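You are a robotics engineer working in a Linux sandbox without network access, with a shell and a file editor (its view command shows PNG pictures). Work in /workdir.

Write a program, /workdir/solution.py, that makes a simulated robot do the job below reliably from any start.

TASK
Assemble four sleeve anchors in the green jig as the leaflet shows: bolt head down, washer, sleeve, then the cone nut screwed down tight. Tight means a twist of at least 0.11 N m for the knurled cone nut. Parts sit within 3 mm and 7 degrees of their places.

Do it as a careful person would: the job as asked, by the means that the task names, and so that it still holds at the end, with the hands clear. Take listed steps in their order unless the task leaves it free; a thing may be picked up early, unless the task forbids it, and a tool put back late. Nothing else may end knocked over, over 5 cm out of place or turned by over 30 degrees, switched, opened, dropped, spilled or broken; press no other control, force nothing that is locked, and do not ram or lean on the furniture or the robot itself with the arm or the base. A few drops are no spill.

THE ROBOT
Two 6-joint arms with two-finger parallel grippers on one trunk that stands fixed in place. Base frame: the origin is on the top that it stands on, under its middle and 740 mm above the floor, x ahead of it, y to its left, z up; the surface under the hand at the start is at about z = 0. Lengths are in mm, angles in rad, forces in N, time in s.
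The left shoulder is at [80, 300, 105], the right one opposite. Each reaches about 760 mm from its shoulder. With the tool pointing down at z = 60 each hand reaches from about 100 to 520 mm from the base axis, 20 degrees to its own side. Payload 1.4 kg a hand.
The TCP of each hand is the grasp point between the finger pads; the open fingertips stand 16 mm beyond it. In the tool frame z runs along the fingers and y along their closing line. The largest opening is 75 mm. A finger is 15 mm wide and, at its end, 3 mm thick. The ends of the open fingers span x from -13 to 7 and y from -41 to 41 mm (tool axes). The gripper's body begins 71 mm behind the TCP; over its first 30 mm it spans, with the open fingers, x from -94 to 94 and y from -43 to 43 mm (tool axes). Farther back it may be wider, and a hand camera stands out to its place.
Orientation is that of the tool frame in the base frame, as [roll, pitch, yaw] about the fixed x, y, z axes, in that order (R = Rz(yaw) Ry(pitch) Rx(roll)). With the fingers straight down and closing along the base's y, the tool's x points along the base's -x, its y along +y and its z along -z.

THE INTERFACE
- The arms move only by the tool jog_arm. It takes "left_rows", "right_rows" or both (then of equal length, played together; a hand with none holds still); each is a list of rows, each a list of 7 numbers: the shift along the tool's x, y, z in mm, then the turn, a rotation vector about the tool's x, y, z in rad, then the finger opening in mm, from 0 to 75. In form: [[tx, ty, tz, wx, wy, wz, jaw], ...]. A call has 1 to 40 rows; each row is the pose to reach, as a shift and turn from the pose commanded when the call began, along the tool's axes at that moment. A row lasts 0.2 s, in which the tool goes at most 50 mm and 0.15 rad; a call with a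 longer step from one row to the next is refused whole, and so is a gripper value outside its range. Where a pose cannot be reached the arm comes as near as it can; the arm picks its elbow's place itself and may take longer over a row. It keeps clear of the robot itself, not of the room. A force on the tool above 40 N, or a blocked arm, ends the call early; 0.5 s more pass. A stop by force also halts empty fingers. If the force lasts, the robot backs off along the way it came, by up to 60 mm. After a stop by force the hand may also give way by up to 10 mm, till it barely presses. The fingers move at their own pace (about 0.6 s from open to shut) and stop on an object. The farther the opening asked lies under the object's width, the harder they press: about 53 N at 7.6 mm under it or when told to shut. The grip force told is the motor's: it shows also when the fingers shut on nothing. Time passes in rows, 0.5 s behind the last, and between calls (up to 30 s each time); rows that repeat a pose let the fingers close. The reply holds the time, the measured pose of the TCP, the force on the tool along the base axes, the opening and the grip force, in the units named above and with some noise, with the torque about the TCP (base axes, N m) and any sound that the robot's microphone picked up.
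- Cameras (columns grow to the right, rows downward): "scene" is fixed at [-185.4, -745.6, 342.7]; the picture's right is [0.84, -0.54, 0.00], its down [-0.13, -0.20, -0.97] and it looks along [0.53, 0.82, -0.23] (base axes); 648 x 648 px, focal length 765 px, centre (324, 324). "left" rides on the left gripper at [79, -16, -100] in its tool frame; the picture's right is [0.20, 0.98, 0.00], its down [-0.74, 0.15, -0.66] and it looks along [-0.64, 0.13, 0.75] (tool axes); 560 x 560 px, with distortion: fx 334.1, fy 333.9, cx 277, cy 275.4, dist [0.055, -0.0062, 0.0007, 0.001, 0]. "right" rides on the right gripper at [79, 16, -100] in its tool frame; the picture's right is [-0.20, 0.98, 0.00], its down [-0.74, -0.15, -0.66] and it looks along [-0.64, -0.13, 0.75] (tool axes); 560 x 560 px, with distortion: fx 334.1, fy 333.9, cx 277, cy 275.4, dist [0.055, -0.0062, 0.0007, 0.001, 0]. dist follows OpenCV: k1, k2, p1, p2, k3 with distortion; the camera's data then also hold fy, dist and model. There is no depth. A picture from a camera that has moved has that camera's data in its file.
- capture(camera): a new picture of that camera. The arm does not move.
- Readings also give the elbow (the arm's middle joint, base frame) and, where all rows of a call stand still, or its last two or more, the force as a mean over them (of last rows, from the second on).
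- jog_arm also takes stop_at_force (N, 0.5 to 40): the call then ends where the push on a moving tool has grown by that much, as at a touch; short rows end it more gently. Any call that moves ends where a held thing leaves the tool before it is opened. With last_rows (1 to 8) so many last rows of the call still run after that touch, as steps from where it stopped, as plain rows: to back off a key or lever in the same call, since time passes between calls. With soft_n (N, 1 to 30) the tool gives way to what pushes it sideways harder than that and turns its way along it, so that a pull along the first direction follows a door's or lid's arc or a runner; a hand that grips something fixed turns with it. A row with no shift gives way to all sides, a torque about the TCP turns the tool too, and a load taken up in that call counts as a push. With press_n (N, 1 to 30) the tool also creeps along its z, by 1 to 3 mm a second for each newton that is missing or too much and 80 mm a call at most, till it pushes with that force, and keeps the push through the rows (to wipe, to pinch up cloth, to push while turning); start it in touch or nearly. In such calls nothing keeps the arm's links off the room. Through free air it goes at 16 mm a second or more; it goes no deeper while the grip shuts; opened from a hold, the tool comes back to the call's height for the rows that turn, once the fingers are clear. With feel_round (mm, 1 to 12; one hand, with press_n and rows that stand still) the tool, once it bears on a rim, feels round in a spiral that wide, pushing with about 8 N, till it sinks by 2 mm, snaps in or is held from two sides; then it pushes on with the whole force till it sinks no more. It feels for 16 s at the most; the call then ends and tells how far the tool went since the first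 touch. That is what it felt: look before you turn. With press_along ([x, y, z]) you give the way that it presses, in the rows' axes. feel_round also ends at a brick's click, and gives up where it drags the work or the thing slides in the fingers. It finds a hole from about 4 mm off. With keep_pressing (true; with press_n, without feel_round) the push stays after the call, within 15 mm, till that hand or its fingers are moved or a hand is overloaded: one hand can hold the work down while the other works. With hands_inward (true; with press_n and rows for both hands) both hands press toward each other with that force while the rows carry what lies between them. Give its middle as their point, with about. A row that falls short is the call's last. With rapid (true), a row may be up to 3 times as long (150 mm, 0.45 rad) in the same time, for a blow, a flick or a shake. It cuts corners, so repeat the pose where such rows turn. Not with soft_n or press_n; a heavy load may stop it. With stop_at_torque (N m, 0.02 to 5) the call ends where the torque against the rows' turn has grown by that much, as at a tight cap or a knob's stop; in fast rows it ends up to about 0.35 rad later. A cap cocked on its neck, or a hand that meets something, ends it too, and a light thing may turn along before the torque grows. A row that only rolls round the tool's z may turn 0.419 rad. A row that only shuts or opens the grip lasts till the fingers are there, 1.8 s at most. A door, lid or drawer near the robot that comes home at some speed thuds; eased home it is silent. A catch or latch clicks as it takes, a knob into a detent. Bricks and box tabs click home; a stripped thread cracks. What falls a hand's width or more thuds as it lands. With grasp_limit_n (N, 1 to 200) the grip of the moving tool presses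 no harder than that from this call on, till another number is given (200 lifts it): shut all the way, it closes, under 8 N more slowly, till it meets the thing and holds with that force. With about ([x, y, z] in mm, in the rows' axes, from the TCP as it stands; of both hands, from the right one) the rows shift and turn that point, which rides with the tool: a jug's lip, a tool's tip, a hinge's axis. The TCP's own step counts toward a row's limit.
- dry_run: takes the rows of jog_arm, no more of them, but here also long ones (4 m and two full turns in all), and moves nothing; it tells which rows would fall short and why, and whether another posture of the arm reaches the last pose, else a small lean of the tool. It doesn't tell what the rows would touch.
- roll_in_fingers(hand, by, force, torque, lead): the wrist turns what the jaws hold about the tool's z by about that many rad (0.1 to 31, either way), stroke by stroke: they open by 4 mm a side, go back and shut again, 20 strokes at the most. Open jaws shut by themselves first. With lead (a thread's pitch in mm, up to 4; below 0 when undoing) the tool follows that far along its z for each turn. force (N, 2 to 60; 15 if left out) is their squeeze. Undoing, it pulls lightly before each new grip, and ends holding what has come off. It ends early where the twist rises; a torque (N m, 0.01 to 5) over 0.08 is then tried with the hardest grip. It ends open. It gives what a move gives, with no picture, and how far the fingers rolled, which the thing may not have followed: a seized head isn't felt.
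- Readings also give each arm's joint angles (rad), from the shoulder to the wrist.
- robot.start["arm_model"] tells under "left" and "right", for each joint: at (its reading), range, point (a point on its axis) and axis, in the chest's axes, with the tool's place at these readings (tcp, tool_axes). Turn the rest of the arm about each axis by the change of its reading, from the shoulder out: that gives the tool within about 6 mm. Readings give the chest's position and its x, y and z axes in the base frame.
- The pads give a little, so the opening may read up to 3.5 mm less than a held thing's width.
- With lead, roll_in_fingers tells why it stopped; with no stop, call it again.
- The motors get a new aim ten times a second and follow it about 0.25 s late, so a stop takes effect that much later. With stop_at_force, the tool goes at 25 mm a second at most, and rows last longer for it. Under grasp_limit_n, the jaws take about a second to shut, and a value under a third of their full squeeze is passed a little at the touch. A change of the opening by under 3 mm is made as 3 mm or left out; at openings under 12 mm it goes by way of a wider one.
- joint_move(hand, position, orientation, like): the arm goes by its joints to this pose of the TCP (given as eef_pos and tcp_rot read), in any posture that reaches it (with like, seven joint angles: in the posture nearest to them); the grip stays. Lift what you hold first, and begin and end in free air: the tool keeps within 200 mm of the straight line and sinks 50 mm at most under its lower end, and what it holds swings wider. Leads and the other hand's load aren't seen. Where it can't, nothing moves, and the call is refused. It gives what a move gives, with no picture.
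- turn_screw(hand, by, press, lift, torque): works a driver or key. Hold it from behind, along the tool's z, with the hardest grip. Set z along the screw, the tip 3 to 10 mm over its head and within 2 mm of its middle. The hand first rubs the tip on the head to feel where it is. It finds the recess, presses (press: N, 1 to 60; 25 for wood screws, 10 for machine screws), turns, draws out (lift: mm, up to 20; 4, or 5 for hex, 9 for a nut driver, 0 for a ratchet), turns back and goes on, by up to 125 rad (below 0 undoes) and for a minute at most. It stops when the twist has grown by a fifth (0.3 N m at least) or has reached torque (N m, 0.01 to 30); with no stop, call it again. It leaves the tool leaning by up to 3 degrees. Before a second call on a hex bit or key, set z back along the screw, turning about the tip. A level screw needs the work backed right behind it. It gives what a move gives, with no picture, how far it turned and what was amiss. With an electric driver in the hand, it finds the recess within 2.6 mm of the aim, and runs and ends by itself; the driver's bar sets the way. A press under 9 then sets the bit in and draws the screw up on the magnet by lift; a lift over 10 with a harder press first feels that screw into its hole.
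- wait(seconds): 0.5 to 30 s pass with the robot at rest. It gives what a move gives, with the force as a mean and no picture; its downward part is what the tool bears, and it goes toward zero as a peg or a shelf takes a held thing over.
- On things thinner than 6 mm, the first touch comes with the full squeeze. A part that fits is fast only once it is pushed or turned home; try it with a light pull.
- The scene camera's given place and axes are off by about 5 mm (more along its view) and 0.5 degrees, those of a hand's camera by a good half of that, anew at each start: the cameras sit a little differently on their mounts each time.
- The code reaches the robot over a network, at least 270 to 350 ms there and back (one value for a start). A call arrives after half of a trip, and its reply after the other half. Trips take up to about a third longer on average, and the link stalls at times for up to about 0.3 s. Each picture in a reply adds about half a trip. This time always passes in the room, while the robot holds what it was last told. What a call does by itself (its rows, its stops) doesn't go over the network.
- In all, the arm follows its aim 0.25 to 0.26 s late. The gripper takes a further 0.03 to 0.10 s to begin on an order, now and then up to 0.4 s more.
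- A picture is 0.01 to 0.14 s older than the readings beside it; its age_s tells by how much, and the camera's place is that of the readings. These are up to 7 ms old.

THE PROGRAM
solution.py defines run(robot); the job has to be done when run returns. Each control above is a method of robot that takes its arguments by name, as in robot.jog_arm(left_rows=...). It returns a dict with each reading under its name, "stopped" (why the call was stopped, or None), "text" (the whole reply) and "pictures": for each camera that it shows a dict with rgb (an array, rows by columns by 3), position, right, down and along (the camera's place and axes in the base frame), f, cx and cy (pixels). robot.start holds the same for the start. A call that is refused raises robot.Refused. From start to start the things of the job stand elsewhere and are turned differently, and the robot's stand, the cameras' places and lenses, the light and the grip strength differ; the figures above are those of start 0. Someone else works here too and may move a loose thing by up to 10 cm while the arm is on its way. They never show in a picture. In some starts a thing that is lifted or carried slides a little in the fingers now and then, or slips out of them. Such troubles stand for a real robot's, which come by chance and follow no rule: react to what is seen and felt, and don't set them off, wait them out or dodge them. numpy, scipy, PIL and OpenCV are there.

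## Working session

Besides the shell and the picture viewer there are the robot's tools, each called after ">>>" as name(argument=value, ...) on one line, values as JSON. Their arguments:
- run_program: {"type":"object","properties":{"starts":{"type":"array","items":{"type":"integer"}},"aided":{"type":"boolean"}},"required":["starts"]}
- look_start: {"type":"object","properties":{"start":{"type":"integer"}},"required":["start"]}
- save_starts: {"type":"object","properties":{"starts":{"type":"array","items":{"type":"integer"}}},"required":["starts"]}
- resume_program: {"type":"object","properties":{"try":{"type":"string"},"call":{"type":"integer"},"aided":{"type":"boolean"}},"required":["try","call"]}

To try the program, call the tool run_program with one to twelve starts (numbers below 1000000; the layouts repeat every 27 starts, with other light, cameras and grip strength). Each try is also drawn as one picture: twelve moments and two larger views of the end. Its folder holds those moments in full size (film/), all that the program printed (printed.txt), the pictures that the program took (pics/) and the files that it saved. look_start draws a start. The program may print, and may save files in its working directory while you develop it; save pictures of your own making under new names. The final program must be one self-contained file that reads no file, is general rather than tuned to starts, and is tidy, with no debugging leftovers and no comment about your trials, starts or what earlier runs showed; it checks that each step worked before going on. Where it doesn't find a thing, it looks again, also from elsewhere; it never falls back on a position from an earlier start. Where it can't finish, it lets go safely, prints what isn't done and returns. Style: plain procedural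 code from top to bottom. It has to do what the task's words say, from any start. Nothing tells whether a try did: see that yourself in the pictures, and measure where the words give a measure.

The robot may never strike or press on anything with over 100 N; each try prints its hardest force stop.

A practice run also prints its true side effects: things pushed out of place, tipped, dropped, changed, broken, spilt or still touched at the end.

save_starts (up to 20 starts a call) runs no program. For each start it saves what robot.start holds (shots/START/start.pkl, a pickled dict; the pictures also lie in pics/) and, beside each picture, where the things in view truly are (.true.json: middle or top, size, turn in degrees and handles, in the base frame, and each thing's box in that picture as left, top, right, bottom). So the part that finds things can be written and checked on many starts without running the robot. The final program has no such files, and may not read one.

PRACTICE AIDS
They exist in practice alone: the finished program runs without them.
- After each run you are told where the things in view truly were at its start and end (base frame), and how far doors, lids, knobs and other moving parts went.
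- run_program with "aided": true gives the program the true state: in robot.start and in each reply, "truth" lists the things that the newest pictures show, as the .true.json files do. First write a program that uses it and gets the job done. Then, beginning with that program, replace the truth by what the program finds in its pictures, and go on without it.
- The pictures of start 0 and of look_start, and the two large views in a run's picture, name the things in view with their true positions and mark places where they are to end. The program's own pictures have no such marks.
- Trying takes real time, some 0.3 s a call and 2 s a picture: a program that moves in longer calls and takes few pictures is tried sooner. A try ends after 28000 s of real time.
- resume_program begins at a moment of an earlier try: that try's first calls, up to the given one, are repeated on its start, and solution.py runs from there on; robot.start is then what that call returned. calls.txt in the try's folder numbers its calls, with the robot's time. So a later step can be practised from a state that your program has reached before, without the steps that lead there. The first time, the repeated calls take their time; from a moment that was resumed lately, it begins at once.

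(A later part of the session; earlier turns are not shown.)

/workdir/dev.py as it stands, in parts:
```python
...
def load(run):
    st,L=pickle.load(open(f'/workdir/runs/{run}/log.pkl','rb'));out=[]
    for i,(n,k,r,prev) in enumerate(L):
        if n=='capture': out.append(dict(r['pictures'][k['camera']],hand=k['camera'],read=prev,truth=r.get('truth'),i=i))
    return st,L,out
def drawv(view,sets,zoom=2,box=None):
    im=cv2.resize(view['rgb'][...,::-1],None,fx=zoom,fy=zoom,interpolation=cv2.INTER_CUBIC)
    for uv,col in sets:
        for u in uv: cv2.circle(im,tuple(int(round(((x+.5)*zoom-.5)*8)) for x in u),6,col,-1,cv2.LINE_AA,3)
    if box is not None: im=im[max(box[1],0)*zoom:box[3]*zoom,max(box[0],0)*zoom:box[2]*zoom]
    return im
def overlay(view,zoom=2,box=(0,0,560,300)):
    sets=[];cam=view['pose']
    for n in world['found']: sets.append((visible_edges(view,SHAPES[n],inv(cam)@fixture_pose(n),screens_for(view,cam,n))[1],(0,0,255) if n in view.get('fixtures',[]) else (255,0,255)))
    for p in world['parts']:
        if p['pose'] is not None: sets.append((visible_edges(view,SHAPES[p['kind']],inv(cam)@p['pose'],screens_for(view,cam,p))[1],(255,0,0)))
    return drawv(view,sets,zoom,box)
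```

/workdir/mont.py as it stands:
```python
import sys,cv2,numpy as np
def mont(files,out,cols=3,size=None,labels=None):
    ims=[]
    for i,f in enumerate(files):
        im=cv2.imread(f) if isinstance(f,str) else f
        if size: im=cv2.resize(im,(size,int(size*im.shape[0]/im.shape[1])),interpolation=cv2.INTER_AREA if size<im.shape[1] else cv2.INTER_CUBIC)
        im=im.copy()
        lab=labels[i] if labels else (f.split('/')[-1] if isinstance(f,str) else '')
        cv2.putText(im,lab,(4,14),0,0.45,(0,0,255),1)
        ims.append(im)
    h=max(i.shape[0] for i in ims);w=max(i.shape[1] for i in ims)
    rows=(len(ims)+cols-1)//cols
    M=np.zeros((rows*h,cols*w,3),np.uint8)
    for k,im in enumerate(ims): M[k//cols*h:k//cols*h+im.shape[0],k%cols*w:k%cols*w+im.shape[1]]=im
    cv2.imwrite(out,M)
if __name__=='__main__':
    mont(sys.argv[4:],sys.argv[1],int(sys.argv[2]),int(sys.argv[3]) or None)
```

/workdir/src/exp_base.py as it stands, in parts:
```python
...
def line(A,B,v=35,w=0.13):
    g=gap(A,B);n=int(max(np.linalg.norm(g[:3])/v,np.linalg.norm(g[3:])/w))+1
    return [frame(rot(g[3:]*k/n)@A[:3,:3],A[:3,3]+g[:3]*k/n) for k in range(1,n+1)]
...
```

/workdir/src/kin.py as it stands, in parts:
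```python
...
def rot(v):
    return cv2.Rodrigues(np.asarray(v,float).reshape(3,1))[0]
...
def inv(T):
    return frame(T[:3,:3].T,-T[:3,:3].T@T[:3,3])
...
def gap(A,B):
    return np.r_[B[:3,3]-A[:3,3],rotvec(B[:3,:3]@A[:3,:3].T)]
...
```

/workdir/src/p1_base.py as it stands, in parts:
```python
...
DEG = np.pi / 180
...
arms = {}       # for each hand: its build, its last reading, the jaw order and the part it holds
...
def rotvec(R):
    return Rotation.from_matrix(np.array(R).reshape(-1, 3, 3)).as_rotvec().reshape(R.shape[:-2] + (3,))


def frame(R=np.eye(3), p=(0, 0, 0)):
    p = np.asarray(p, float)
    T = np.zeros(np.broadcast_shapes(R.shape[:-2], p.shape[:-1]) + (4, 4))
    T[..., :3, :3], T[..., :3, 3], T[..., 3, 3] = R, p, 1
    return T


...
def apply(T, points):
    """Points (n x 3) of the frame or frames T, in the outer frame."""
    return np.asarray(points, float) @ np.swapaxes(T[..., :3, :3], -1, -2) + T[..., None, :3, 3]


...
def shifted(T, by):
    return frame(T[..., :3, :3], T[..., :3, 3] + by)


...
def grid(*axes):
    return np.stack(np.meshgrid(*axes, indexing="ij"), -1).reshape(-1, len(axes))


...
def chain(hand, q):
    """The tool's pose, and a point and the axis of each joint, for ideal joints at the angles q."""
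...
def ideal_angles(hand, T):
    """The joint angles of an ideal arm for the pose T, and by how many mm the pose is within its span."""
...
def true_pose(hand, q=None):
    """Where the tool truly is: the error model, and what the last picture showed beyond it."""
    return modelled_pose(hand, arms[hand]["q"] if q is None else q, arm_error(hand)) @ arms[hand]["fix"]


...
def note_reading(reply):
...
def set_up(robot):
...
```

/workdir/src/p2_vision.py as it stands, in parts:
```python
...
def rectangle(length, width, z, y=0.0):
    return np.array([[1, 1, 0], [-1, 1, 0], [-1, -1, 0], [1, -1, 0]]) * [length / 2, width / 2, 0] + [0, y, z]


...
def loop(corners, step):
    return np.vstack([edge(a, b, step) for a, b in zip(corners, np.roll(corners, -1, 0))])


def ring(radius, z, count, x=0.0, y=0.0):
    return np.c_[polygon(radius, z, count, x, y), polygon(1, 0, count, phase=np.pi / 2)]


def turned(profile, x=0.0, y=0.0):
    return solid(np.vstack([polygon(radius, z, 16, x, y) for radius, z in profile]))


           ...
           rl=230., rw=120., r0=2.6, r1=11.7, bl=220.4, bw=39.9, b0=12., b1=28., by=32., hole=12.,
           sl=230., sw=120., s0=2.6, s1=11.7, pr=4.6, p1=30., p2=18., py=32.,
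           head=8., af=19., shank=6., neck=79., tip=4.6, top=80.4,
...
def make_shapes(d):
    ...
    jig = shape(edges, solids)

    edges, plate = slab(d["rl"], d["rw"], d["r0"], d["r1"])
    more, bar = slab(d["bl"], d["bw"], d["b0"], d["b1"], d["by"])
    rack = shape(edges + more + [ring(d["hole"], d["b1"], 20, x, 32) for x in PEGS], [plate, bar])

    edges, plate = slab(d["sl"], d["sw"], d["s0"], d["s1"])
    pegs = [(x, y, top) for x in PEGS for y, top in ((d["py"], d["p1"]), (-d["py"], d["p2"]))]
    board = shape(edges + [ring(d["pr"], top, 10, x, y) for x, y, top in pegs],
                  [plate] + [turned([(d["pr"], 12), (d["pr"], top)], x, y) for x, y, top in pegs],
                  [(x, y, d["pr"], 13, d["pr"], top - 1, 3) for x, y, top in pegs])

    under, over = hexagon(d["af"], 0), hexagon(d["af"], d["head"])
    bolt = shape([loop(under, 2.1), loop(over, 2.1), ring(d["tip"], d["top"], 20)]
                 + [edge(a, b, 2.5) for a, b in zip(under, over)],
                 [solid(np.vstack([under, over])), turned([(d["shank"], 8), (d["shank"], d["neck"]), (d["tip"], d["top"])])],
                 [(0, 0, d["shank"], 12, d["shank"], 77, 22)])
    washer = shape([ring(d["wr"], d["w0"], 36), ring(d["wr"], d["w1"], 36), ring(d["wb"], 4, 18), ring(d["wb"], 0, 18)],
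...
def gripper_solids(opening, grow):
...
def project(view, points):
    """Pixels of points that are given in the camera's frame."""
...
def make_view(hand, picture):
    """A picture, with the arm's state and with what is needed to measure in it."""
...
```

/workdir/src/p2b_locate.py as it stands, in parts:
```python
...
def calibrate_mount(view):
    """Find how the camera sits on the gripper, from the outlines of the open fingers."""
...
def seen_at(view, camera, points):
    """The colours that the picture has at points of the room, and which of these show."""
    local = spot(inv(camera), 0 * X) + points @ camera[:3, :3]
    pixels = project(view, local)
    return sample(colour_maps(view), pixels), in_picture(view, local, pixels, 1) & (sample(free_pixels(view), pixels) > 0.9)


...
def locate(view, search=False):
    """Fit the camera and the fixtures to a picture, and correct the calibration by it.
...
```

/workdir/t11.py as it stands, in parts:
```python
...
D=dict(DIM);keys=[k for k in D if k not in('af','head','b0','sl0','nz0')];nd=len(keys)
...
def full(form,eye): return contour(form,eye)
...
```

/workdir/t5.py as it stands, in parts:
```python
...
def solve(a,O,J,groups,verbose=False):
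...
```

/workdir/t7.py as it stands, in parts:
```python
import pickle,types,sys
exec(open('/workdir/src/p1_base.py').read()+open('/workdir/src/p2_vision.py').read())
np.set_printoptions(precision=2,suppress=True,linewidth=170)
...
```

View /workdir/v/a.png

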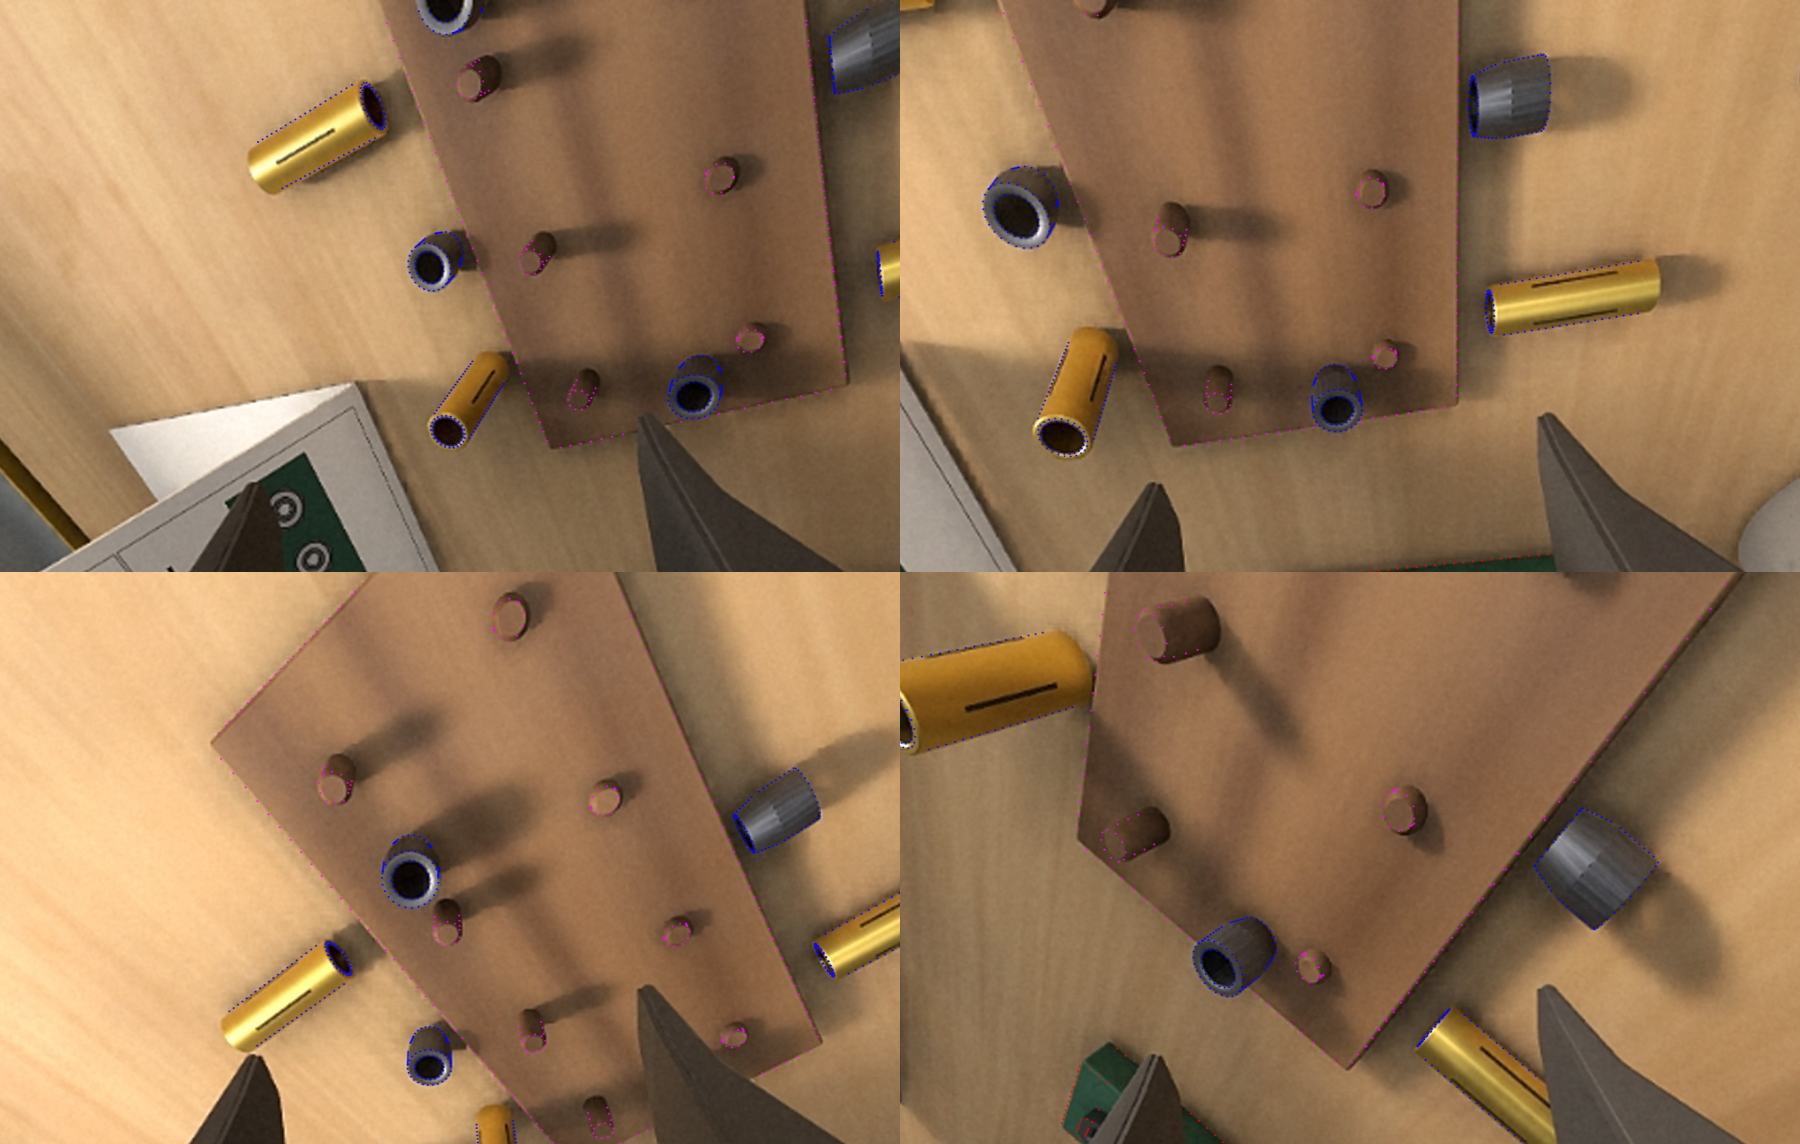

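```bash
cd /workdir; python - <<'E'
s=open('src/p2_vision.py').read()
s=s.replace("sl=230., sw=120., s0=2.6, s1=11.7, pr=4.6, p1=30., p2=18., py=32.","sl=229.3, sw=118.7, s0=1.7, s1=12., pr=4.9, pt=3.9, p1=30.5, p2=17.7, py=31.8").replace("se=8.3","se=8.8")
s=s.replace('[ring(d["pr"], top, 10, x, y) for','[ring(d["pt"], top, 10, x, y) for').replace('turned([(d["pr"], 12), (d["pr"], top)], x, y)','turned([(d["pr"], 12), (d["pr"], top - 1), (d["pt"], top)], x, y)')
open('src/p2_vision.py','w').write(s)
E
cat > t9.py <<'E'
from dev import *
st,L,P=load('006_start12')
for i in list(range(16,50)):
    set_up(types.SimpleNamespace(start=st))
    p=P[i];h=p['hand'];calibrate_mount(make_view(h,st['pictures'][h]))
    note_reading(p['read']);v=make_view(p['hand'],p);t=time.process_time();world['dbg']=[]
    f=locate(v,True)
    print(i,f['names'],np.round(f.get('qualities',[]),2),[world['state'][SLOT[n]]*[1,1,57.3] for n in f['names']],[(a[0],float(b),c) for a,b,c in world['dbg']],round(time.process_time()-t,2))
E
python t9.py | sed 's/array//g'
```

```text
16 ['rack'] [0.86] [([272.18, 279.93, -83.96])] [('r', 0.24, 69), ('r', 0.86, 290)] 1.0
17 [] [] [] [] 0.96
18 [] [] [] [] 0.97
19 ['rack'] [0.85] [([271.57, 281.88, -83.41])] [('r', 0.24, 44), ('r', 0.85, 237)] 0.99
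20 [] [] [] [('r', 0.36, 84), ('r', 0.85, 210), ('b', 0.68, 145), ('b', 0.64, 141)] 1.07
21 [] [] [] [('r', 0.28, 87), ('r', 0.41, 131), ('r', 0.23, 65), ('r', 0.25, 65), ('b', 0.39, 113), ('b', 0.39, 94), ('b', 0.23, 51), ('b', 0.22, 44)] 1.15
22 [] [] [] [('r', 0.25, 35), ('r', 0.31, 68), ('b', 0.37, 63), ('b', 0.28, 45)] 1.05
23 ['rack'] [0.87] [([273.86, 280.13, -84.16])] [('r', 0.39, 110), ('r', 0.87, 255)] 1.04
24 [] [] [] [] 0.98
25 ['jig', 'rack'] [0.34 0.46] [([198.68,  23.84,  -3.05]), ([252.4 , 278.51,  94.57])] [('j', 0.52, 128), ('r', 0.46, 115), ('r', 0.84, 207)] 1.1
26 ['rack'] [0.89] [([269.38, 280.51, -84.75])] [('r', 0.27, 62), ('r', 0.89, 271)] 0.98
27 ['rack'] [0.84] [([270.98, 280.38, -84.49])] [('r', 0.44, 119), ('r', 0.84, 221)] 0.98
28 [] [] [] [('r', 0.26, 54), ('r', 0.89, 232), ('b', 0.53, 121), ('b', 0.51, 110)] 1.02
29 ['jig'] [0.47] [([205.77,  29.66,   4.07])] [('j', 0.39, 140), ('j', 0.44, 158), ('r', 0.39, 81), ('r', 0.84, 195), ('r', 0.27, 50), ('r', 0.43, 95), ('b', 0.6, 115), ('b', 0.51, 93)] 1.16
30 [] [] [] [] 0.95
31 [] [] [] [] 0.97
32 [] [] [] [] 0.97
33 [] [] [] [] 1.0
34 [] [] [] [('j', 0.38, 108), ('j', 0.41, 84)] 1.01
35 [] [] [] [('j', 0.42, 124), ('j', 0.4, 130)] 1.03
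36 [] [] [] [] 0.96
37 ['board'] [0.5] [([ 239.91, -232.68,  -94.17])] [('r', 0.26, 43), ('r', 0.39, 93), ('b', 0.48, 101), ('b', 0.49, 107), ('b', 0.24, 39), ('b', 0.26, 41)] 1.11
38 [] [] [] [] 0.95
39 [] [] [] [] 0.95
40 [] [] [] [] 0.96
41 [] [] [] [] 0.97
42 [] [] [] [] 1.0
43 [] [] [] [] 0.98
44 [] [] [] [] 0.98
45 [] [] [] [] 1.0
46 [] [] [] [] 0.97
47 [] [] [] [] 0.97
48 [] [] [] [] 0.97
49 [] [] [] [] 0.97
```

```bash
cd /workdir; cat > t9b.py <<'E'
from dev import *
st,L,P=load('006_start12');ims=[]
for i in (17,18,25,30,31,33,35,39):
    set_up(types.SimpleNamespace(start=st))
    p=P[i];h=p['hand'];note_reading(p['read']);v=make_view(h,p);camera=v['pose']
    steps = np.arange(-420, 421, 3.0)
    points = np.c_[grid(steps, steps) + camera[:2, 3], np.full(len(steps) ** 2, 12)]
    colours, shows = seen_at(v, camera, points)
    shows &= np.linalg.norm(points[:, :2] - camera[:2, 3], axis=1) < 1.7 * camera[2, 3]
    med=np.median(colours[shows], axis=0);print(i,med)
    bright, green, blue = (colours - med).T
    f=lambda a:np.dstack([(np.clip(a,0,1)*255*shows).reshape(281,281).astype(np.uint8)]*3)
    ims.append(np.hstack([f(.5+bright/2),f(.5+green*2),f(.5+blue)]))
mont(ims,'v/a.png',2)
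E
python t9b.py
```

```text
17 [ 4.96  0.12 -0.44]
18 [ 4.66  0.06 -0.46]
25 [ 4.88  0.13 -0.46]
30 [ 5.19  0.09 -0.48]
31 [ 4.68  0.08 -0.52]
33 [ 4.78  0.09 -0.51]
35 [ 4.68  0.1  -0.53]
39 [ 4.79  0.1  -0.54]
```

View /workdir/v/a.png

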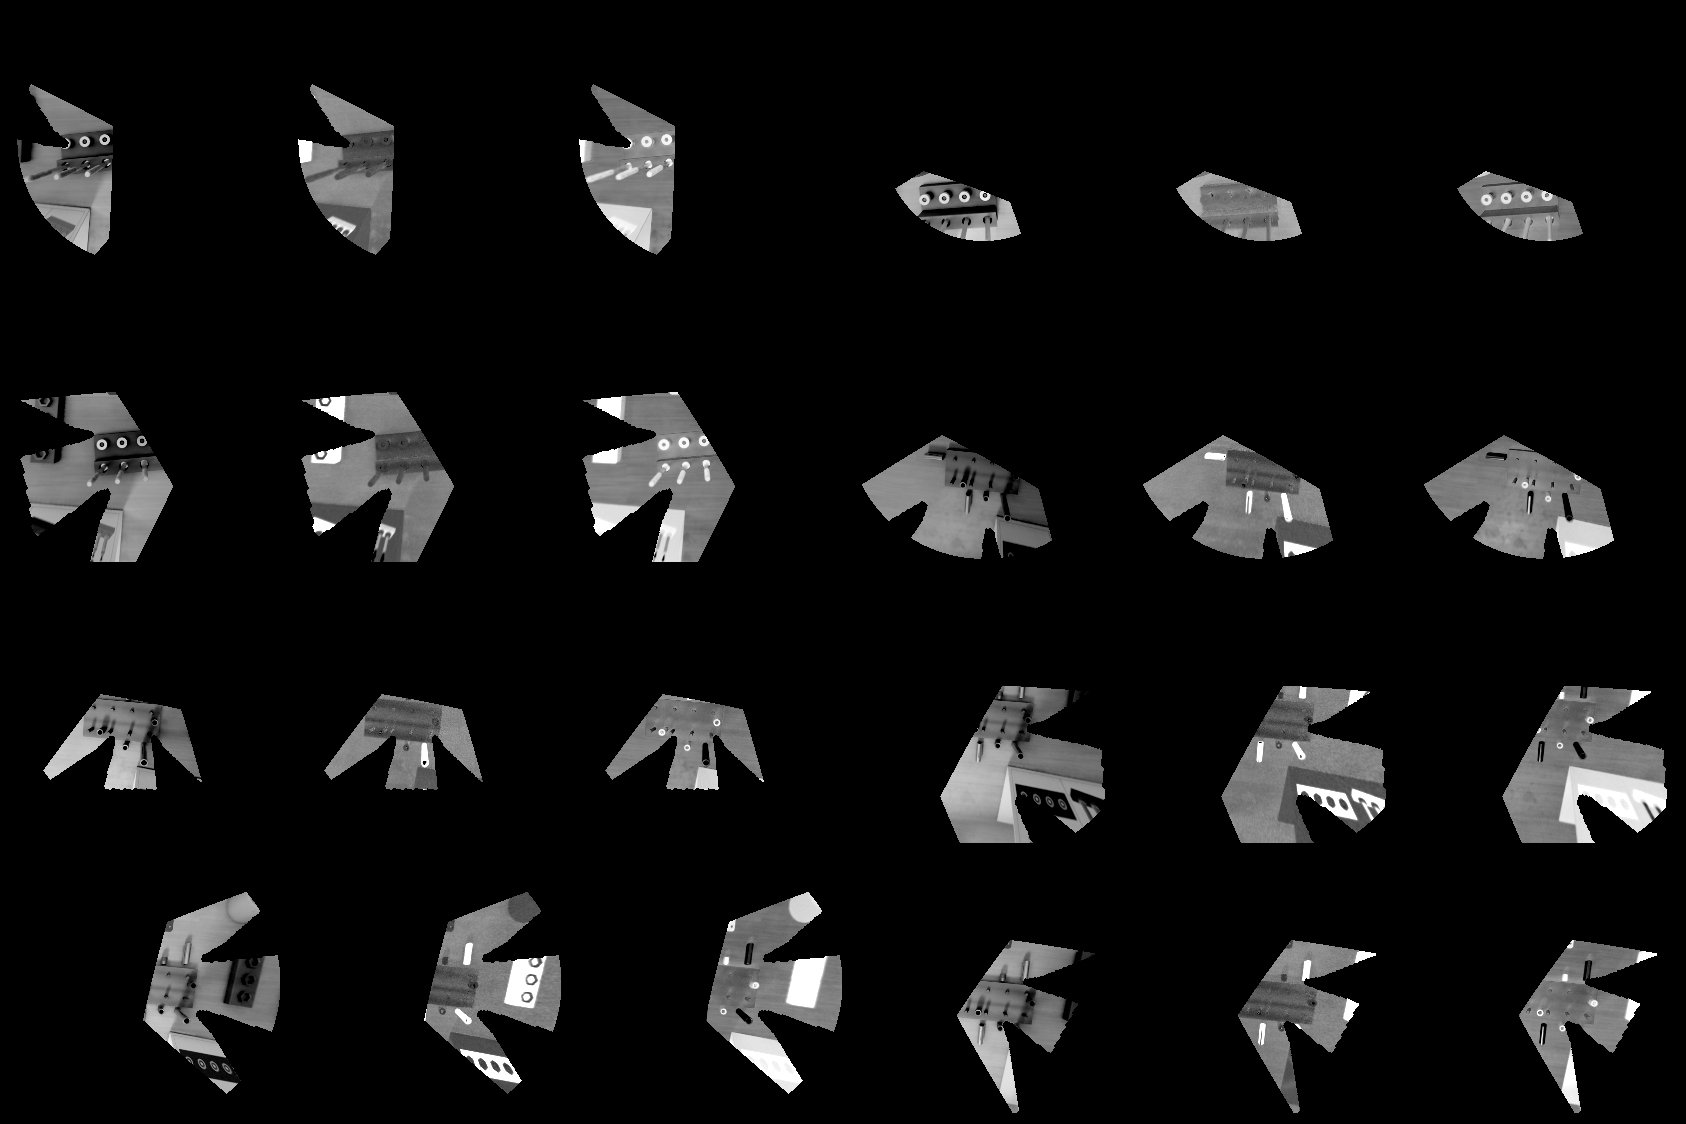

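```bash
cd /workdir; cat > t9b.py <<'E'
from dev import *
st,L,P=load('006_start12');set_up(types.SimpleNamespace(start=st))
world['state'],world['spread'],views,tr=pickle.load(open('v/dim_in.pkl','rb'))
ims=[]
for i in range(50,61):
    p=P[i];h=p['hand'];note_reading(p['read'])
    if h=='scene': continue
    v=make_view(h,p);o='left' if h=='right' else 'right';T=inv(v['pose'])@true_pose(o)
    box=np.vstack([loop(rectangle(188,86,z),3)[:,:3] for z in(-71,-101)])
    c=project(v,apply(T,[[0,0,-70]]))[0].astype(int)
    fing=np.vstack([b['corners'] for b in gripper_solids(arms[o]['opening'],0)[1:]])
    ims.append(drawv(v,[(project(v,apply(T,box)),(0,0,255)),(project(v,apply(T,fing)),(0,255,0))],3,(c[0]-110,c[1]-110,c[0]+110,c[1]+110)));print(i,h,c,T[:3,3])
mont([i for i in ims if i.size][:6],'v/a.png',3,560)
E
python t9b.py
```

```text
50 left [245 303] [-15.6  -42.47 315.67]
51 right [880 729] [184.19  15.85  78.31]
52 left [244 309] [-13.95 -38.06 302.61]
53 right [695 674] [133.92 103.45 164.21]
54 left [242 310] [-15.78 -36.7  303.75]
55 right [311 657] [ 18.23 150.37 208.1 ]
56 left [242 310] [-15.83 -36.49 305.41]
57 right [308 664] [ 17.1  152.55 207.56]
58 left [240 311] [-17.11 -36.59 300.92]
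59 right [  0 660] [-100.74  123.92  185.11]
60 left [236 346] [-15.5  -15.53 254.2 ]
```

View /workdir/v/a.png

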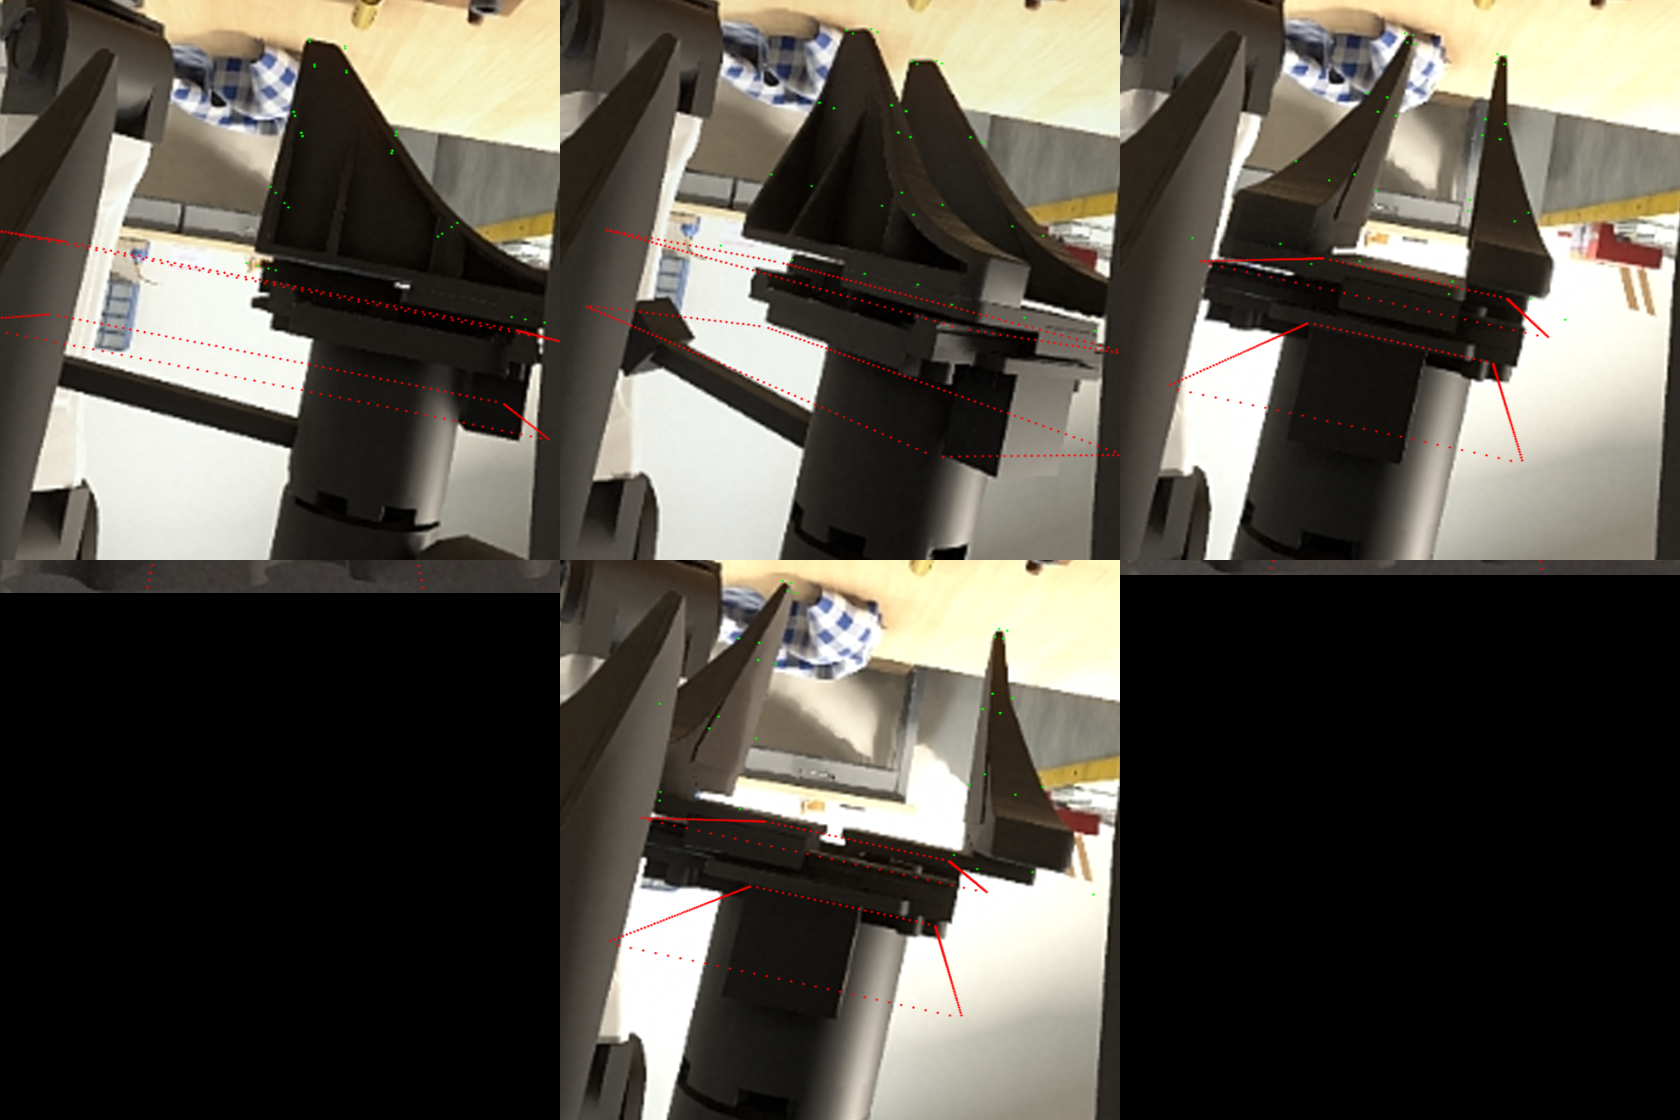

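```bash
cd /workdir; cat > t9b.py <<'E'
from dev import *
st,L,P=load('005_start3');set_up(types.SimpleNamespace(start=st))
C={h:arms[h]['read'] for h in HANDS};n=0
for name,k,r,prev in L:
    if name!='jog_arm': continue
    note_reading(r)
    for h in HANDS:
        if h+'_rows' in k:
            row=np.array(k[h+'_rows'][-1]);C[h]=C[h]@frame(rot(row[3:6]),row[:3])
            n+=1
            if n<26 or 100<n<108: print(h[0],len(k[h+'_rows']),np.round(np.linalg.norm(row[:3]),1),gap(C[h],arms[h]['read'])*[1,1,1,57,57,57],(arms[h]['q']-ideal_angles(h,C[h])[0])*57.3,r['stopped'],round(r['t']-prev['t'],1))
print([r['text'] for n,k,r,p in L if n=='jog_arm'][3])
E
python t9b.py
```

```text
l 2 66.4 [ 0.7  -1.   -0.5  -0.2   0.   -0.09] [ 0.1   0.14 -0.01 -0.15 -0.21  0.01] None 1.1
l 5 151.7 [-1.04  1.06  0.24  0.01  0.48  0.22] [-0.24 -0.01  0.03  0.34 -0.32 -0.02] None 1.9
l 9 113.4 [ 0.24  1.17  0.11  0.5  -0.02  0.4 ] [-0.01  0.16 -0.21  0.43  0.3   0.34] None 2.6
l 5 73.4 [ 0.42  0.39  0.43 -0.18 -0.36 -0.32] [ 0.05 -0.3   0.23 -0.21  0.23 -0.27] None 2.5
l 7 38.4 [-0.67  0.86  0.1   0.2   0.14 -0.05] [ 0.01 -0.01 -0.01  0.27  0.01 -0.04] None 2.8
l 4 103.3 [-0.53  0.18 -0.29  0.3   0.21 -0.5 ] [-0.01  0.43 -0.3   0.35 -0.2  -0.49] None 2.1
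l 14 122.6 [-0.64 -0.13 -0.06 -0.13  0.47  0.52] [-0.16  0.05 -0.05  0.04 -0.47  0.38] None 4.3
l 9 137.0 [ 0.01  0.33  0.22 -0.08  0.22 -0.45] [-0.44 -0.05 -0.02  0.05 -0.69 -0.61] None 3.2
l 1 4.4 [-0.32  0.04  0.38 -0.23  0.3   0.08] [-0.23 -0.14  0.02  0.01 -0.39  0.07] None 1.5
l 1 4.5 [-0.62  0.83  0.31  0.11  0.05  0.32] [ 0.2  -0.11 -0.07  0.34  0.28  0.44] None 1.6
l 5 49.2 [-0.21 -1.01  0.45 -0.08  0.03 -0.56] [ 0.03  0.14 -0.18 -0.06 -0.26 -0.47] None 2.3
l 11 49.8 [ 0.65 -0.39  0.63  0.02 -0.26  0.22] [ 0.04  0.02 -0.19 -0.01  0.25  0.25] None 3.6
l 8 62.8 [ 1.62  0.59 -1.54  0.28 -0.19 -0.33] [-0.09  0.28 -0.04 -0.02  0.28 -0.48] None 3.1
l 8 21.7 [-0.    0.46 -0.48  0.28  0.11 -0.19] [-0.02  0.25 -0.23  0.38  0.07 -0.3 ] None 3.0
l 5 71.9 [ 0.14 -1.29  1.29 -0.28  0.09  0.07] [-0.    0.1  -0.29 -0.01 -0.19  0.15] None 2.3
l 11 99.6 [ 0.21 -0.82  1.28 -0.37  0.18  0.38] [-0.16 -0.09 -0.19  0.   -0.33  0.25] None 3.6
l 1 8.4 [-0.18 -0.41  0.67 -0.36  0.09 -0.14] [-0.06 -0.2   0.08 -0.13 -0.27 -0.18] None 1.5
l 1 3.7 [-0.28 -0.12  0.56 -0.39  0.16 -0.31] [-0.08 -0.26  0.19 -0.16 -0.35 -0.37] None 1.6
l 13 32.8 [ 1.37 -0.32  0.5  -0.14 -0.66 -0.51] [ 0.13 -0.16 -0.14 -0.21  0.5  -0.26] None 3.9
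l 13 107.4 [0.59 0.78 0.2  0.53 0.1  0.59] [-0.03  0.33 -0.37  0.48  0.38  0.46] None 4.0
l 2 56.3 [ 0.32  0.52  1.28 -0.35  0.01 -0.4 ] [-0.36 -0.33  0.01  0.09 -0.54 -0.59] None 1.7
l 6 93.5 [ 0.95  0.02  0.02 -0.18 -0.28  0.43] [-0.06 -0.2   0.25 -0.4   0.24  0.35] None 2.7
l 7 180.0 [ 1.97 -1.17  1.24  0.11 -0.4  -0.2 ] [ 0.13  0.44 -0.42 -0.16  0.28 -0.26] None 2.8
l 3 100.4 [-1.3  -0.67  0.74 -0.29 -0.04 -0.29] [ 0.27 -0.2   0.04 -0.13 -0.08  0.01] None 1.9
l 1 5.2 [-0.25  1.22  1.15  0.07  0.18  0.32] [-0.13 -0.08 -0.23  0.45 -0.04  0.23] None 1.6
t: 8.1
left_eef_pos: [188.6, -3.4, 93.8]
left_tcp_rot: [-2.918, 0.016, 2.009]
left_contact_force: [-1.7, 2.6, -0.2]
left_ft_torque: [0.03, -0.03, -0.01]
left_opening: 75.1
left_gripper_force: 0.0
left_joint angles: [1.066, 0.389, 0.0, 1.496, 1.257, 1.347, -0.07]
left_elbow: [118.0, 195.2, 348.9]
right_eef_pos: [398.9, -297.3, 131.0]
right_tcp_rot: [3.136, 0.005, 3.136]
right_contact_force: [0.5, 0.2, -0.3]
right_ft_torque: [-0.03, -0.01, -0.03]
right_opening: 75.1
right_gripper_force: 0.1
right_joint angles: [0.005, 0.433, 0.0, 1.271, 1.433, 1.566, 0.01]
right_elbow: [191.0, -299.1, 344.9]
left joints allow a turn about the tool's z of: [2.094, -2.094]
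chest position: [0.1, -0.1, 105.0]
chest axes: [[1.0, 0.0, 0.0], [0.0, 1.0, 0.0], [0.0, 0.0, 1.0]]
```

```bash
cd /workdir
cat > src/e4.py <<'E'
import pickle
def run(robot):
    set_up(robot);h='left';log=[]
    C=arms[h]['read'];q0=np.array([0.5,0.1,1.6,1.4,np.pi/2,0.3]);q0[3]=np.pi-q0[1]-q0[2]
    def go(qs,tag):
        nonlocal C
        Ts=chain(h,np.array(qs))[0];D=inv(C)@Ts
        r=note_reading(robot.jog_arm(left_rows=np.c_[D[:,:3,3],rotvec(D[:,:3,:3]),np.full(len(D),75)].tolist()));C=Ts[-1]
        log.append((tag,np.array(qs),arms[h]['q'],r['t'],arms[h]['force']))
    qs=arms[h]['q'];q0[1:4]=[-0.15,1.85,np.pi-1.7]
    go(qs+np.linspace(0,1,16)[1:,None]*(q0-qs),'travel')
    sg=np.array([1,1,-1,1,1,1])
    for k in list(range(1,9))+list(range(7,-9,-1))+list(range(-7,1)): go([q0+sg*k*0.12*DEG],'loop')
    for k in range(3):
        r=note_reading(robot.wait(seconds=2));log.append(('wait',np.array([q0]),arms[h]['q'],r['t'],arms[h]['force']))
    rng=np.random.default_rng(0);q=q0
    for k in range(24):
        q1=q0+rng.normal(size=6)*1.5*DEG;path=[q+(q1-q)*f for f in(.5,1)];mode=k%4
        if mode==1: path+=[q1]*3
        if mode==2: path+=[q1+sg*a*DEG for a in(1.2,-1,.8,-.6,.45,-.3,0)]
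        if mode==3: path+=[q1+sg*a*DEG for a in(.8,.8,-.6,-.6,.45,.45,-.3,-.3,0)]
        go(path,f'mode{mode}');q=q1
    pickle.dump(log,open('hyst.pkl','wb'))
E
cat src/p1_base.py src/e4.py > solution.py
```

```text
(no output)
```

>>> run_program(starts=[2,3], aided=true)

```text
start 2: the program ran to its end; ended at 98 s after 60 calls; force stops 0; side effects: none; picture: runs/007_start2/film.png
truly, at the start (base frame, mm): anchor jig middle [210.0, 82.0, 14.0], turned 28.0 degrees; hex bolt middle [252.0, 433.0, 52.0], turned -94.0 degrees; anchor sleeve middle [234.0, -109.0, 41.0], turned -80.0 degrees; hex bolt middle [248.0, 376.0, 52.0], turned -94.0 degrees; broad washer middle [184.0, 381.0, 23.0], turned -94.0 degrees; anchor sleeve middle [194.0, -206.0, 41.0], turned -169.0 degrees; hex bolt middle [244.0, 320.0, 52.0], turned -94.0 degrees; broad washer middle [180.0, 324.0, 23.0], turned -94.0 degrees; anchor sleeve middle [261.0, -334.0, 9.0], turned 0.0 degrees; hex bolt middle [239.0, 263.0, 52.0], turned -94.0 degrees; broad washer middle [176.0, 267.0, 23.0], turned -94.0 degrees; anchor sleeve middle [314.0, -158.0, 9.0], turned -90.0 degrees; knurled cone nut middle [194.0, -168.0, 22.0], turned -122.0 degrees; knurled cone nut middle [129.0, -160.0, 9.0], turned -84.0 degrees; knurled cone nut middle [290.0, -226.0, 10.0], turned -58.0 degrees; knurled cone nut middle [197.0, -270.0, 22.0], turned -177.0 degrees
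truly, at the end (base frame, mm): anchor jig middle [210.0, 82.0, 14.0], turned 28.0 degrees; hex bolt middle [252.0, 433.0, 52.0], turned -94.0 degrees; anchor sleeve middle [234.0, -109.0, 41.0], turned -80.0 degrees; hex bolt middle [248.0, 376.0, 52.0], turned -94.0 degrees; broad washer middle [184.0, 381.0, 23.0], turned -94.0 degrees; anchor sleeve middle [194.0, -206.0, 41.0], turned -169.0 degrees; hex bolt middle [244.0, 320.0, 52.0], turned -94.0 degrees; broad washer middle [180.0, 324.0, 23.0], turned -94.0 degrees; anchor sleeve middle [261.0, -334.0, 9.0], turned 0.0 degrees; hex bolt middle [239.0, 263.0, 52.0], turned -94.0 degrees; broad washer middle [176.0, 267.0, 23.0], turned -94.0 degrees; anchor sleeve middle [314.0, -158.0, 9.0], turned -90.0 degrees; knurled cone nut middle [194.0, -168.0, 22.0], turned -122.0 degrees; knurled cone nut middle [129.0, -160.0, 9.0], turned -84.0 degrees; knurled cone nut middle [290.0, -226.0, 10.0], turned -58.0 degrees; knurled cone nut middle [197.0, -270.0, 22.0], turned -177.0 degrees

start 3: the program ran to its end; ended at 98 s after 60 calls; force stops 0; side effects: none; picture: runs/007_start3/film.png
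truly, at the start (base frame, mm): anchor jig middle [176.0, -1.0, 14.0], turned -172.0 degrees; hex bolt middle [233.0, 406.0, 52.0], turned -75.0 degrees; anchor sleeve middle [275.0, -338.0, 9.0], turned -176.0 degrees; hex bolt middle [248.0, 351.0, 52.0], turned -75.0 degrees; broad washer middle [186.0, 334.0, 23.0], turned -75.0 degrees; anchor sleeve middle [281.0, -246.0, 29.0], turned -20.0 degrees; hex bolt middle [263.0, 295.0, 52.0], turned -75.0 degrees; broad washer middle [201.0, 279.0, 23.0], turned -75.0 degrees; anchor sleeve middle [284.0, -177.0, 29.0], turned 95.0 degrees; hex bolt middle [278.0, 240.0, 52.0], turned -75.0 degrees; broad washer middle [216.0, 224.0, 23.0], turned -75.0 degrees; anchor sleeve middle [114.0, -123.0, 9.0], turned 90.0 degrees; knurled cone nut middle [198.0, -247.0, 22.0], turned -15.0 degrees; knurled cone nut middle [212.0, -319.0, 9.0], turned -5.0 degrees; hex bolt board middle [225.0, 315.0, 14.0], turned -75.0 degrees; sleeve board middle [210.0, -180.0, 15.0], turned -90.0 degrees
truly, at the end (base frame, mm): anchor jig middle [176.0, -1.0, 14.0], turned -172.0 degrees; hex bolt middle [233.0, 406.0, 52.0], turned -75.0 degrees; anchor sleeve middle [275.0, -338.0, 9.0], turned -176.0 degrees; hex bolt middle [248.0, 351.0, 52.0], turned -75.0 degrees; broad washer middle [186.0, 334.0, 23.0], turned -75.0 degrees; anchor sleeve middle [281.0, -246.0, 29.0], turned -20.0 degrees; hex bolt middle [263.0, 295.0, 52.0], turned -75.0 degrees; broad washer middle [201.0, 279.0, 23.0], turned -75.0 degrees; anchor sleeve middle [284.0, -177.0, 29.0], turned 95.0 degrees; hex bolt middle [278.0, 240.0, 52.0], turned -75.0 degrees; broad washer middle [216.0, 224.0, 23.0], turned -75.0 degrees; anchor sleeve middle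 [114.0, -123.0, 9.0], turned 90.0 degrees; knurled cone nut middle [198.0, -247.0, 22.0], turned -15.0 degrees; knurled cone nut middle [212.0, -319.0, 9.0], turned -5.0 degrees; hex bolt board middle [225.0, 315.0, 14.0], turned -75.0 degrees; sleeve board middle [210.0, -180.0, 15.0], turned -90.0 degrees
```

```bash
cd /workdir; cat > t9b.py <<'E'
import pickle,numpy as np,cv2
np.set_printoptions(precision=2,suppress=True,linewidth=190)
im=np.full((500,1500,3),255,np.uint8)
for s,run in enumerate(('007_start2','007_start3')):
    log=pickle.load(open(f'runs/{run}/hyst.pkl','rb'));q0=log[0][1][-1]
    lp=[l for l in log if l[0] in('travel','loop','wait')]
    for j in range(6):
        pts=np.array([[(l[1][-1][j]-q0[j])*57.3,(l[2][j]-q0[j])*57.3] for l in lp]);P=(pts*[110,-110]+[125+250*j,125+250*s]).astype(np.int32)
        cv2.line(im,(15+250*j,235+250*s),(235+250*j,15+250*s),(200,200,200));cv2.polylines(im,[P],False,(255,0,0))
        for p in P: cv2.circle(im,tuple(p.tolist()),2,(0,0,255),-1)
    print('dt',np.diff([l[3] for l in lp])[:8]);print(np.array([(l[2]-q0)*57.3 for l in lp[-4:]]))
    prev=q0
    for m in range(4):
        E=np.array([(l[2]-l[1][-1])*57.3 for l in log if l[0]==f'mode{m}']);D=np.array([np.sign(l[1][1]-l[1][0]) for l in log if l[0]==f'mode{m}'])
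        print(m,'rms',np.sqrt((E**2).mean(0)),'mean',E.mean(0),'along',(E*D).mean(0))
cv2.imwrite('v/a.png',im)
E
python t9b.py
```

```text
dt [1.  1.1 1.  1.1 1.  1.1 1.  1. ]
[[-0.05 -0.31  0.29 -0.35 -0.22 -0.26]
 [-0.04 -0.28  0.27 -0.35 -0.22 -0.25]
 [-0.04 -0.28  0.24 -0.33 -0.22 -0.25]
 [-0.03 -0.25  0.22 -0.33 -0.22 -0.24]]
0 rms [0.05 0.18 0.12 0.24 0.23 0.21] mean [-0.01 -0.01  0.05  0.09  0.11  0.01] along [-0.01 -0.05  0.04 -0.23 -0.21 -0.17]
1 rms [0.11 0.09 0.11 0.15 0.3  0.27] mean [ 0.01  0.02 -0.   -0.08  0.12  0.13] along [-0.01 -0.06 -0.09 -0.11 -0.25 -0.24]
2 rms [0.08 0.11 0.13 0.13 0.05 0.15] mean [-0.03 -0.06  0.06 -0.06 -0.02  0.01] along [-0.03  0.01 -0.02 -0.11  0.02 -0.03]
3 rms [0.19 0.23 0.23 0.16 0.06 0.11] mean [-0.17 -0.07  0.15 -0.09 -0.03 -0.09] along [-0.11 -0.03  0.06 -0.03  0.04 -0.02]
dt [1.1 1.  1.  1.1 1.  1.1 1.  1.1]
[[-0.13 -0.06  0.12 -0.27 -0.27 -0.05]
 [-0.12 -0.03  0.07 -0.25 -0.27 -0.04]
 [-0.11 -0.11  0.1  -0.3  -0.24 -0.03]
 [-0.11 -0.11  0.1  -0.3  -0.24 -0.03]]
0 rms [0.14 0.18 0.12 0.36 0.22 0.16] mean [-0.07  0.01  0.02  0.11  0.08 -0.01] along [-0.1  -0.07  0.06 -0.34 -0.2  -0.1 ]
1 rms [0.15 0.13 0.15 0.25 0.22 0.3 ] mean [-0.07  0.08 -0.08 -0.04  0.02 -0.09] along [ 0.08  0.01 -0.02 -0.18 -0.2  -0.22]
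2 rms [0.15 0.07 0.06 0.07 0.09 0.11] mean [-0.11  0.05 -0.03  0.06 -0.03 -0.04] along [ 0.07  0.03  0.    0.03 -0.03  0.01]
3 rms [0.26 0.08 0.14 0.1  0.15 0.24] mean [-0.24 -0.01  0.08 -0.03 -0.13 -0.21] along [-0.17  0.04  0.05 -0.01  0.01 -0.07]
```

View /workdir/v/a.png

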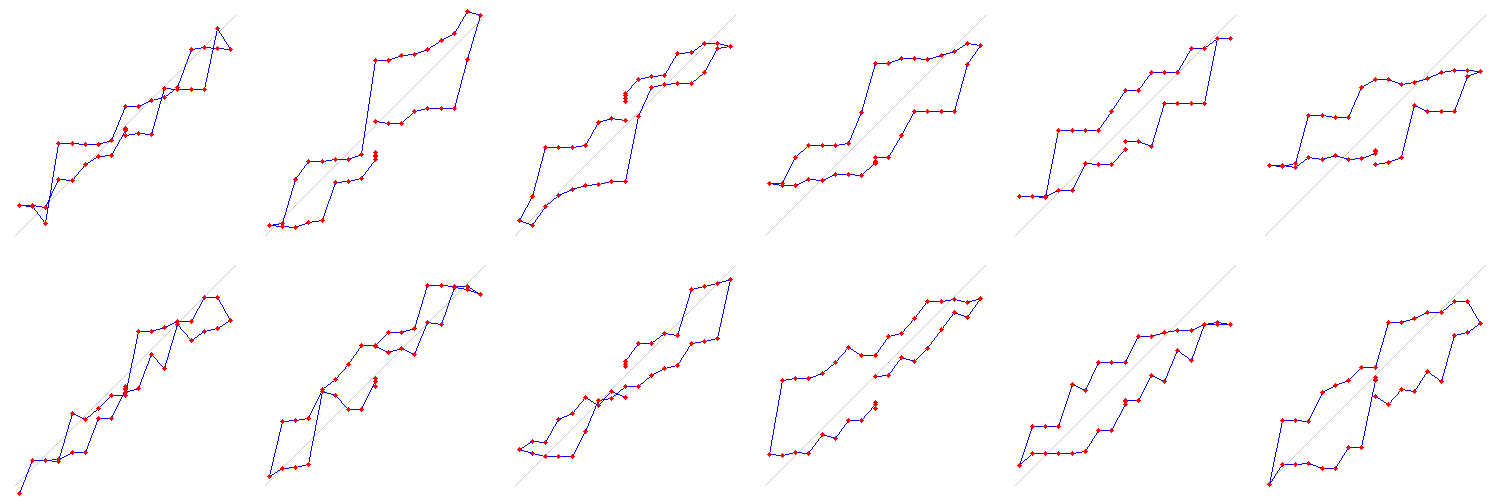

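```bash
cd /workdir; cat > src/e4.py <<'E'
import pickle
def run(robot):
    set_up(robot);h='left';log=[]
    C=arms[h]['read'];q0=np.array([0.5,-0.15,1.85,np.pi-1.7,np.pi/2,0.3])
    def go(qs):
        nonlocal C
        Ts=chain(h,np.array(qs))[0];D=inv(C)@Ts
        note_reading(robot.jog_arm(left_rows=np.c_[D[:,:3,3],rotvec(D[:,:3,:3]),np.full(len(D),75)].tolist()));C=Ts[-1]
    qs=arms[h]['q'];go(qs+np.linspace(0,1,16)[1:,None]*(q0-qs));T0=chain(h,q0)[0]
    rng=np.random.default_rng(int(qs[1]*1000)%100)
    PAT=[(1.2,-1,.8,-.6,.45,-.3,0),(1,-.7,.4,0),(1.4,-1.2,1,-.85,.7,-.55,.4,-.25,.12,0),(.8,-.8,.6,-.6,0)]
    for k in range(32):
        T=shifted(T0,rng.uniform(-15,15,3)*[1,1,.3]);q1=ideal_angles(h,T)[0];pat=PAT[k%4];rec=[]
        up=ideal_angles(h,shifted(T,[0,0,12]))[0];q=arms[h]['q']
        go([(q+up)/2,up,(up+q1)/2,q1]);rec.append((q1,arms[h]['q']))
        for it in range(3):
            q=arms[h]['q'];P,pts,ax=chain(h,q);J=np.cross(ax,P[:3,3]-pts)
            d=np.linalg.solve(J[3:5,:2].T,(T-P)[:2,3]);aim=q.copy();aim[3:5]+=d
            go([aim+np.array([0,0,0,1,1,0])*a*DEG for a in pat]);rec.append((aim,arms[h]['q']))
        aim=arms[h]['q'].copy()
        go([aim+np.array([0,a,0,0,0,0])*DEG for a in(.5,1,1.5)]);rec.append((aim+np.array([0,1.5,0,0,0,0])*DEG,arms[h]['q']))
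        log.append((k%4,T,rec))
    pickle.dump(log,open('hyst.pkl','wb'))
E
cat src/p1_base.py src/e4.py > solution.py
```

```text
(no output)
```

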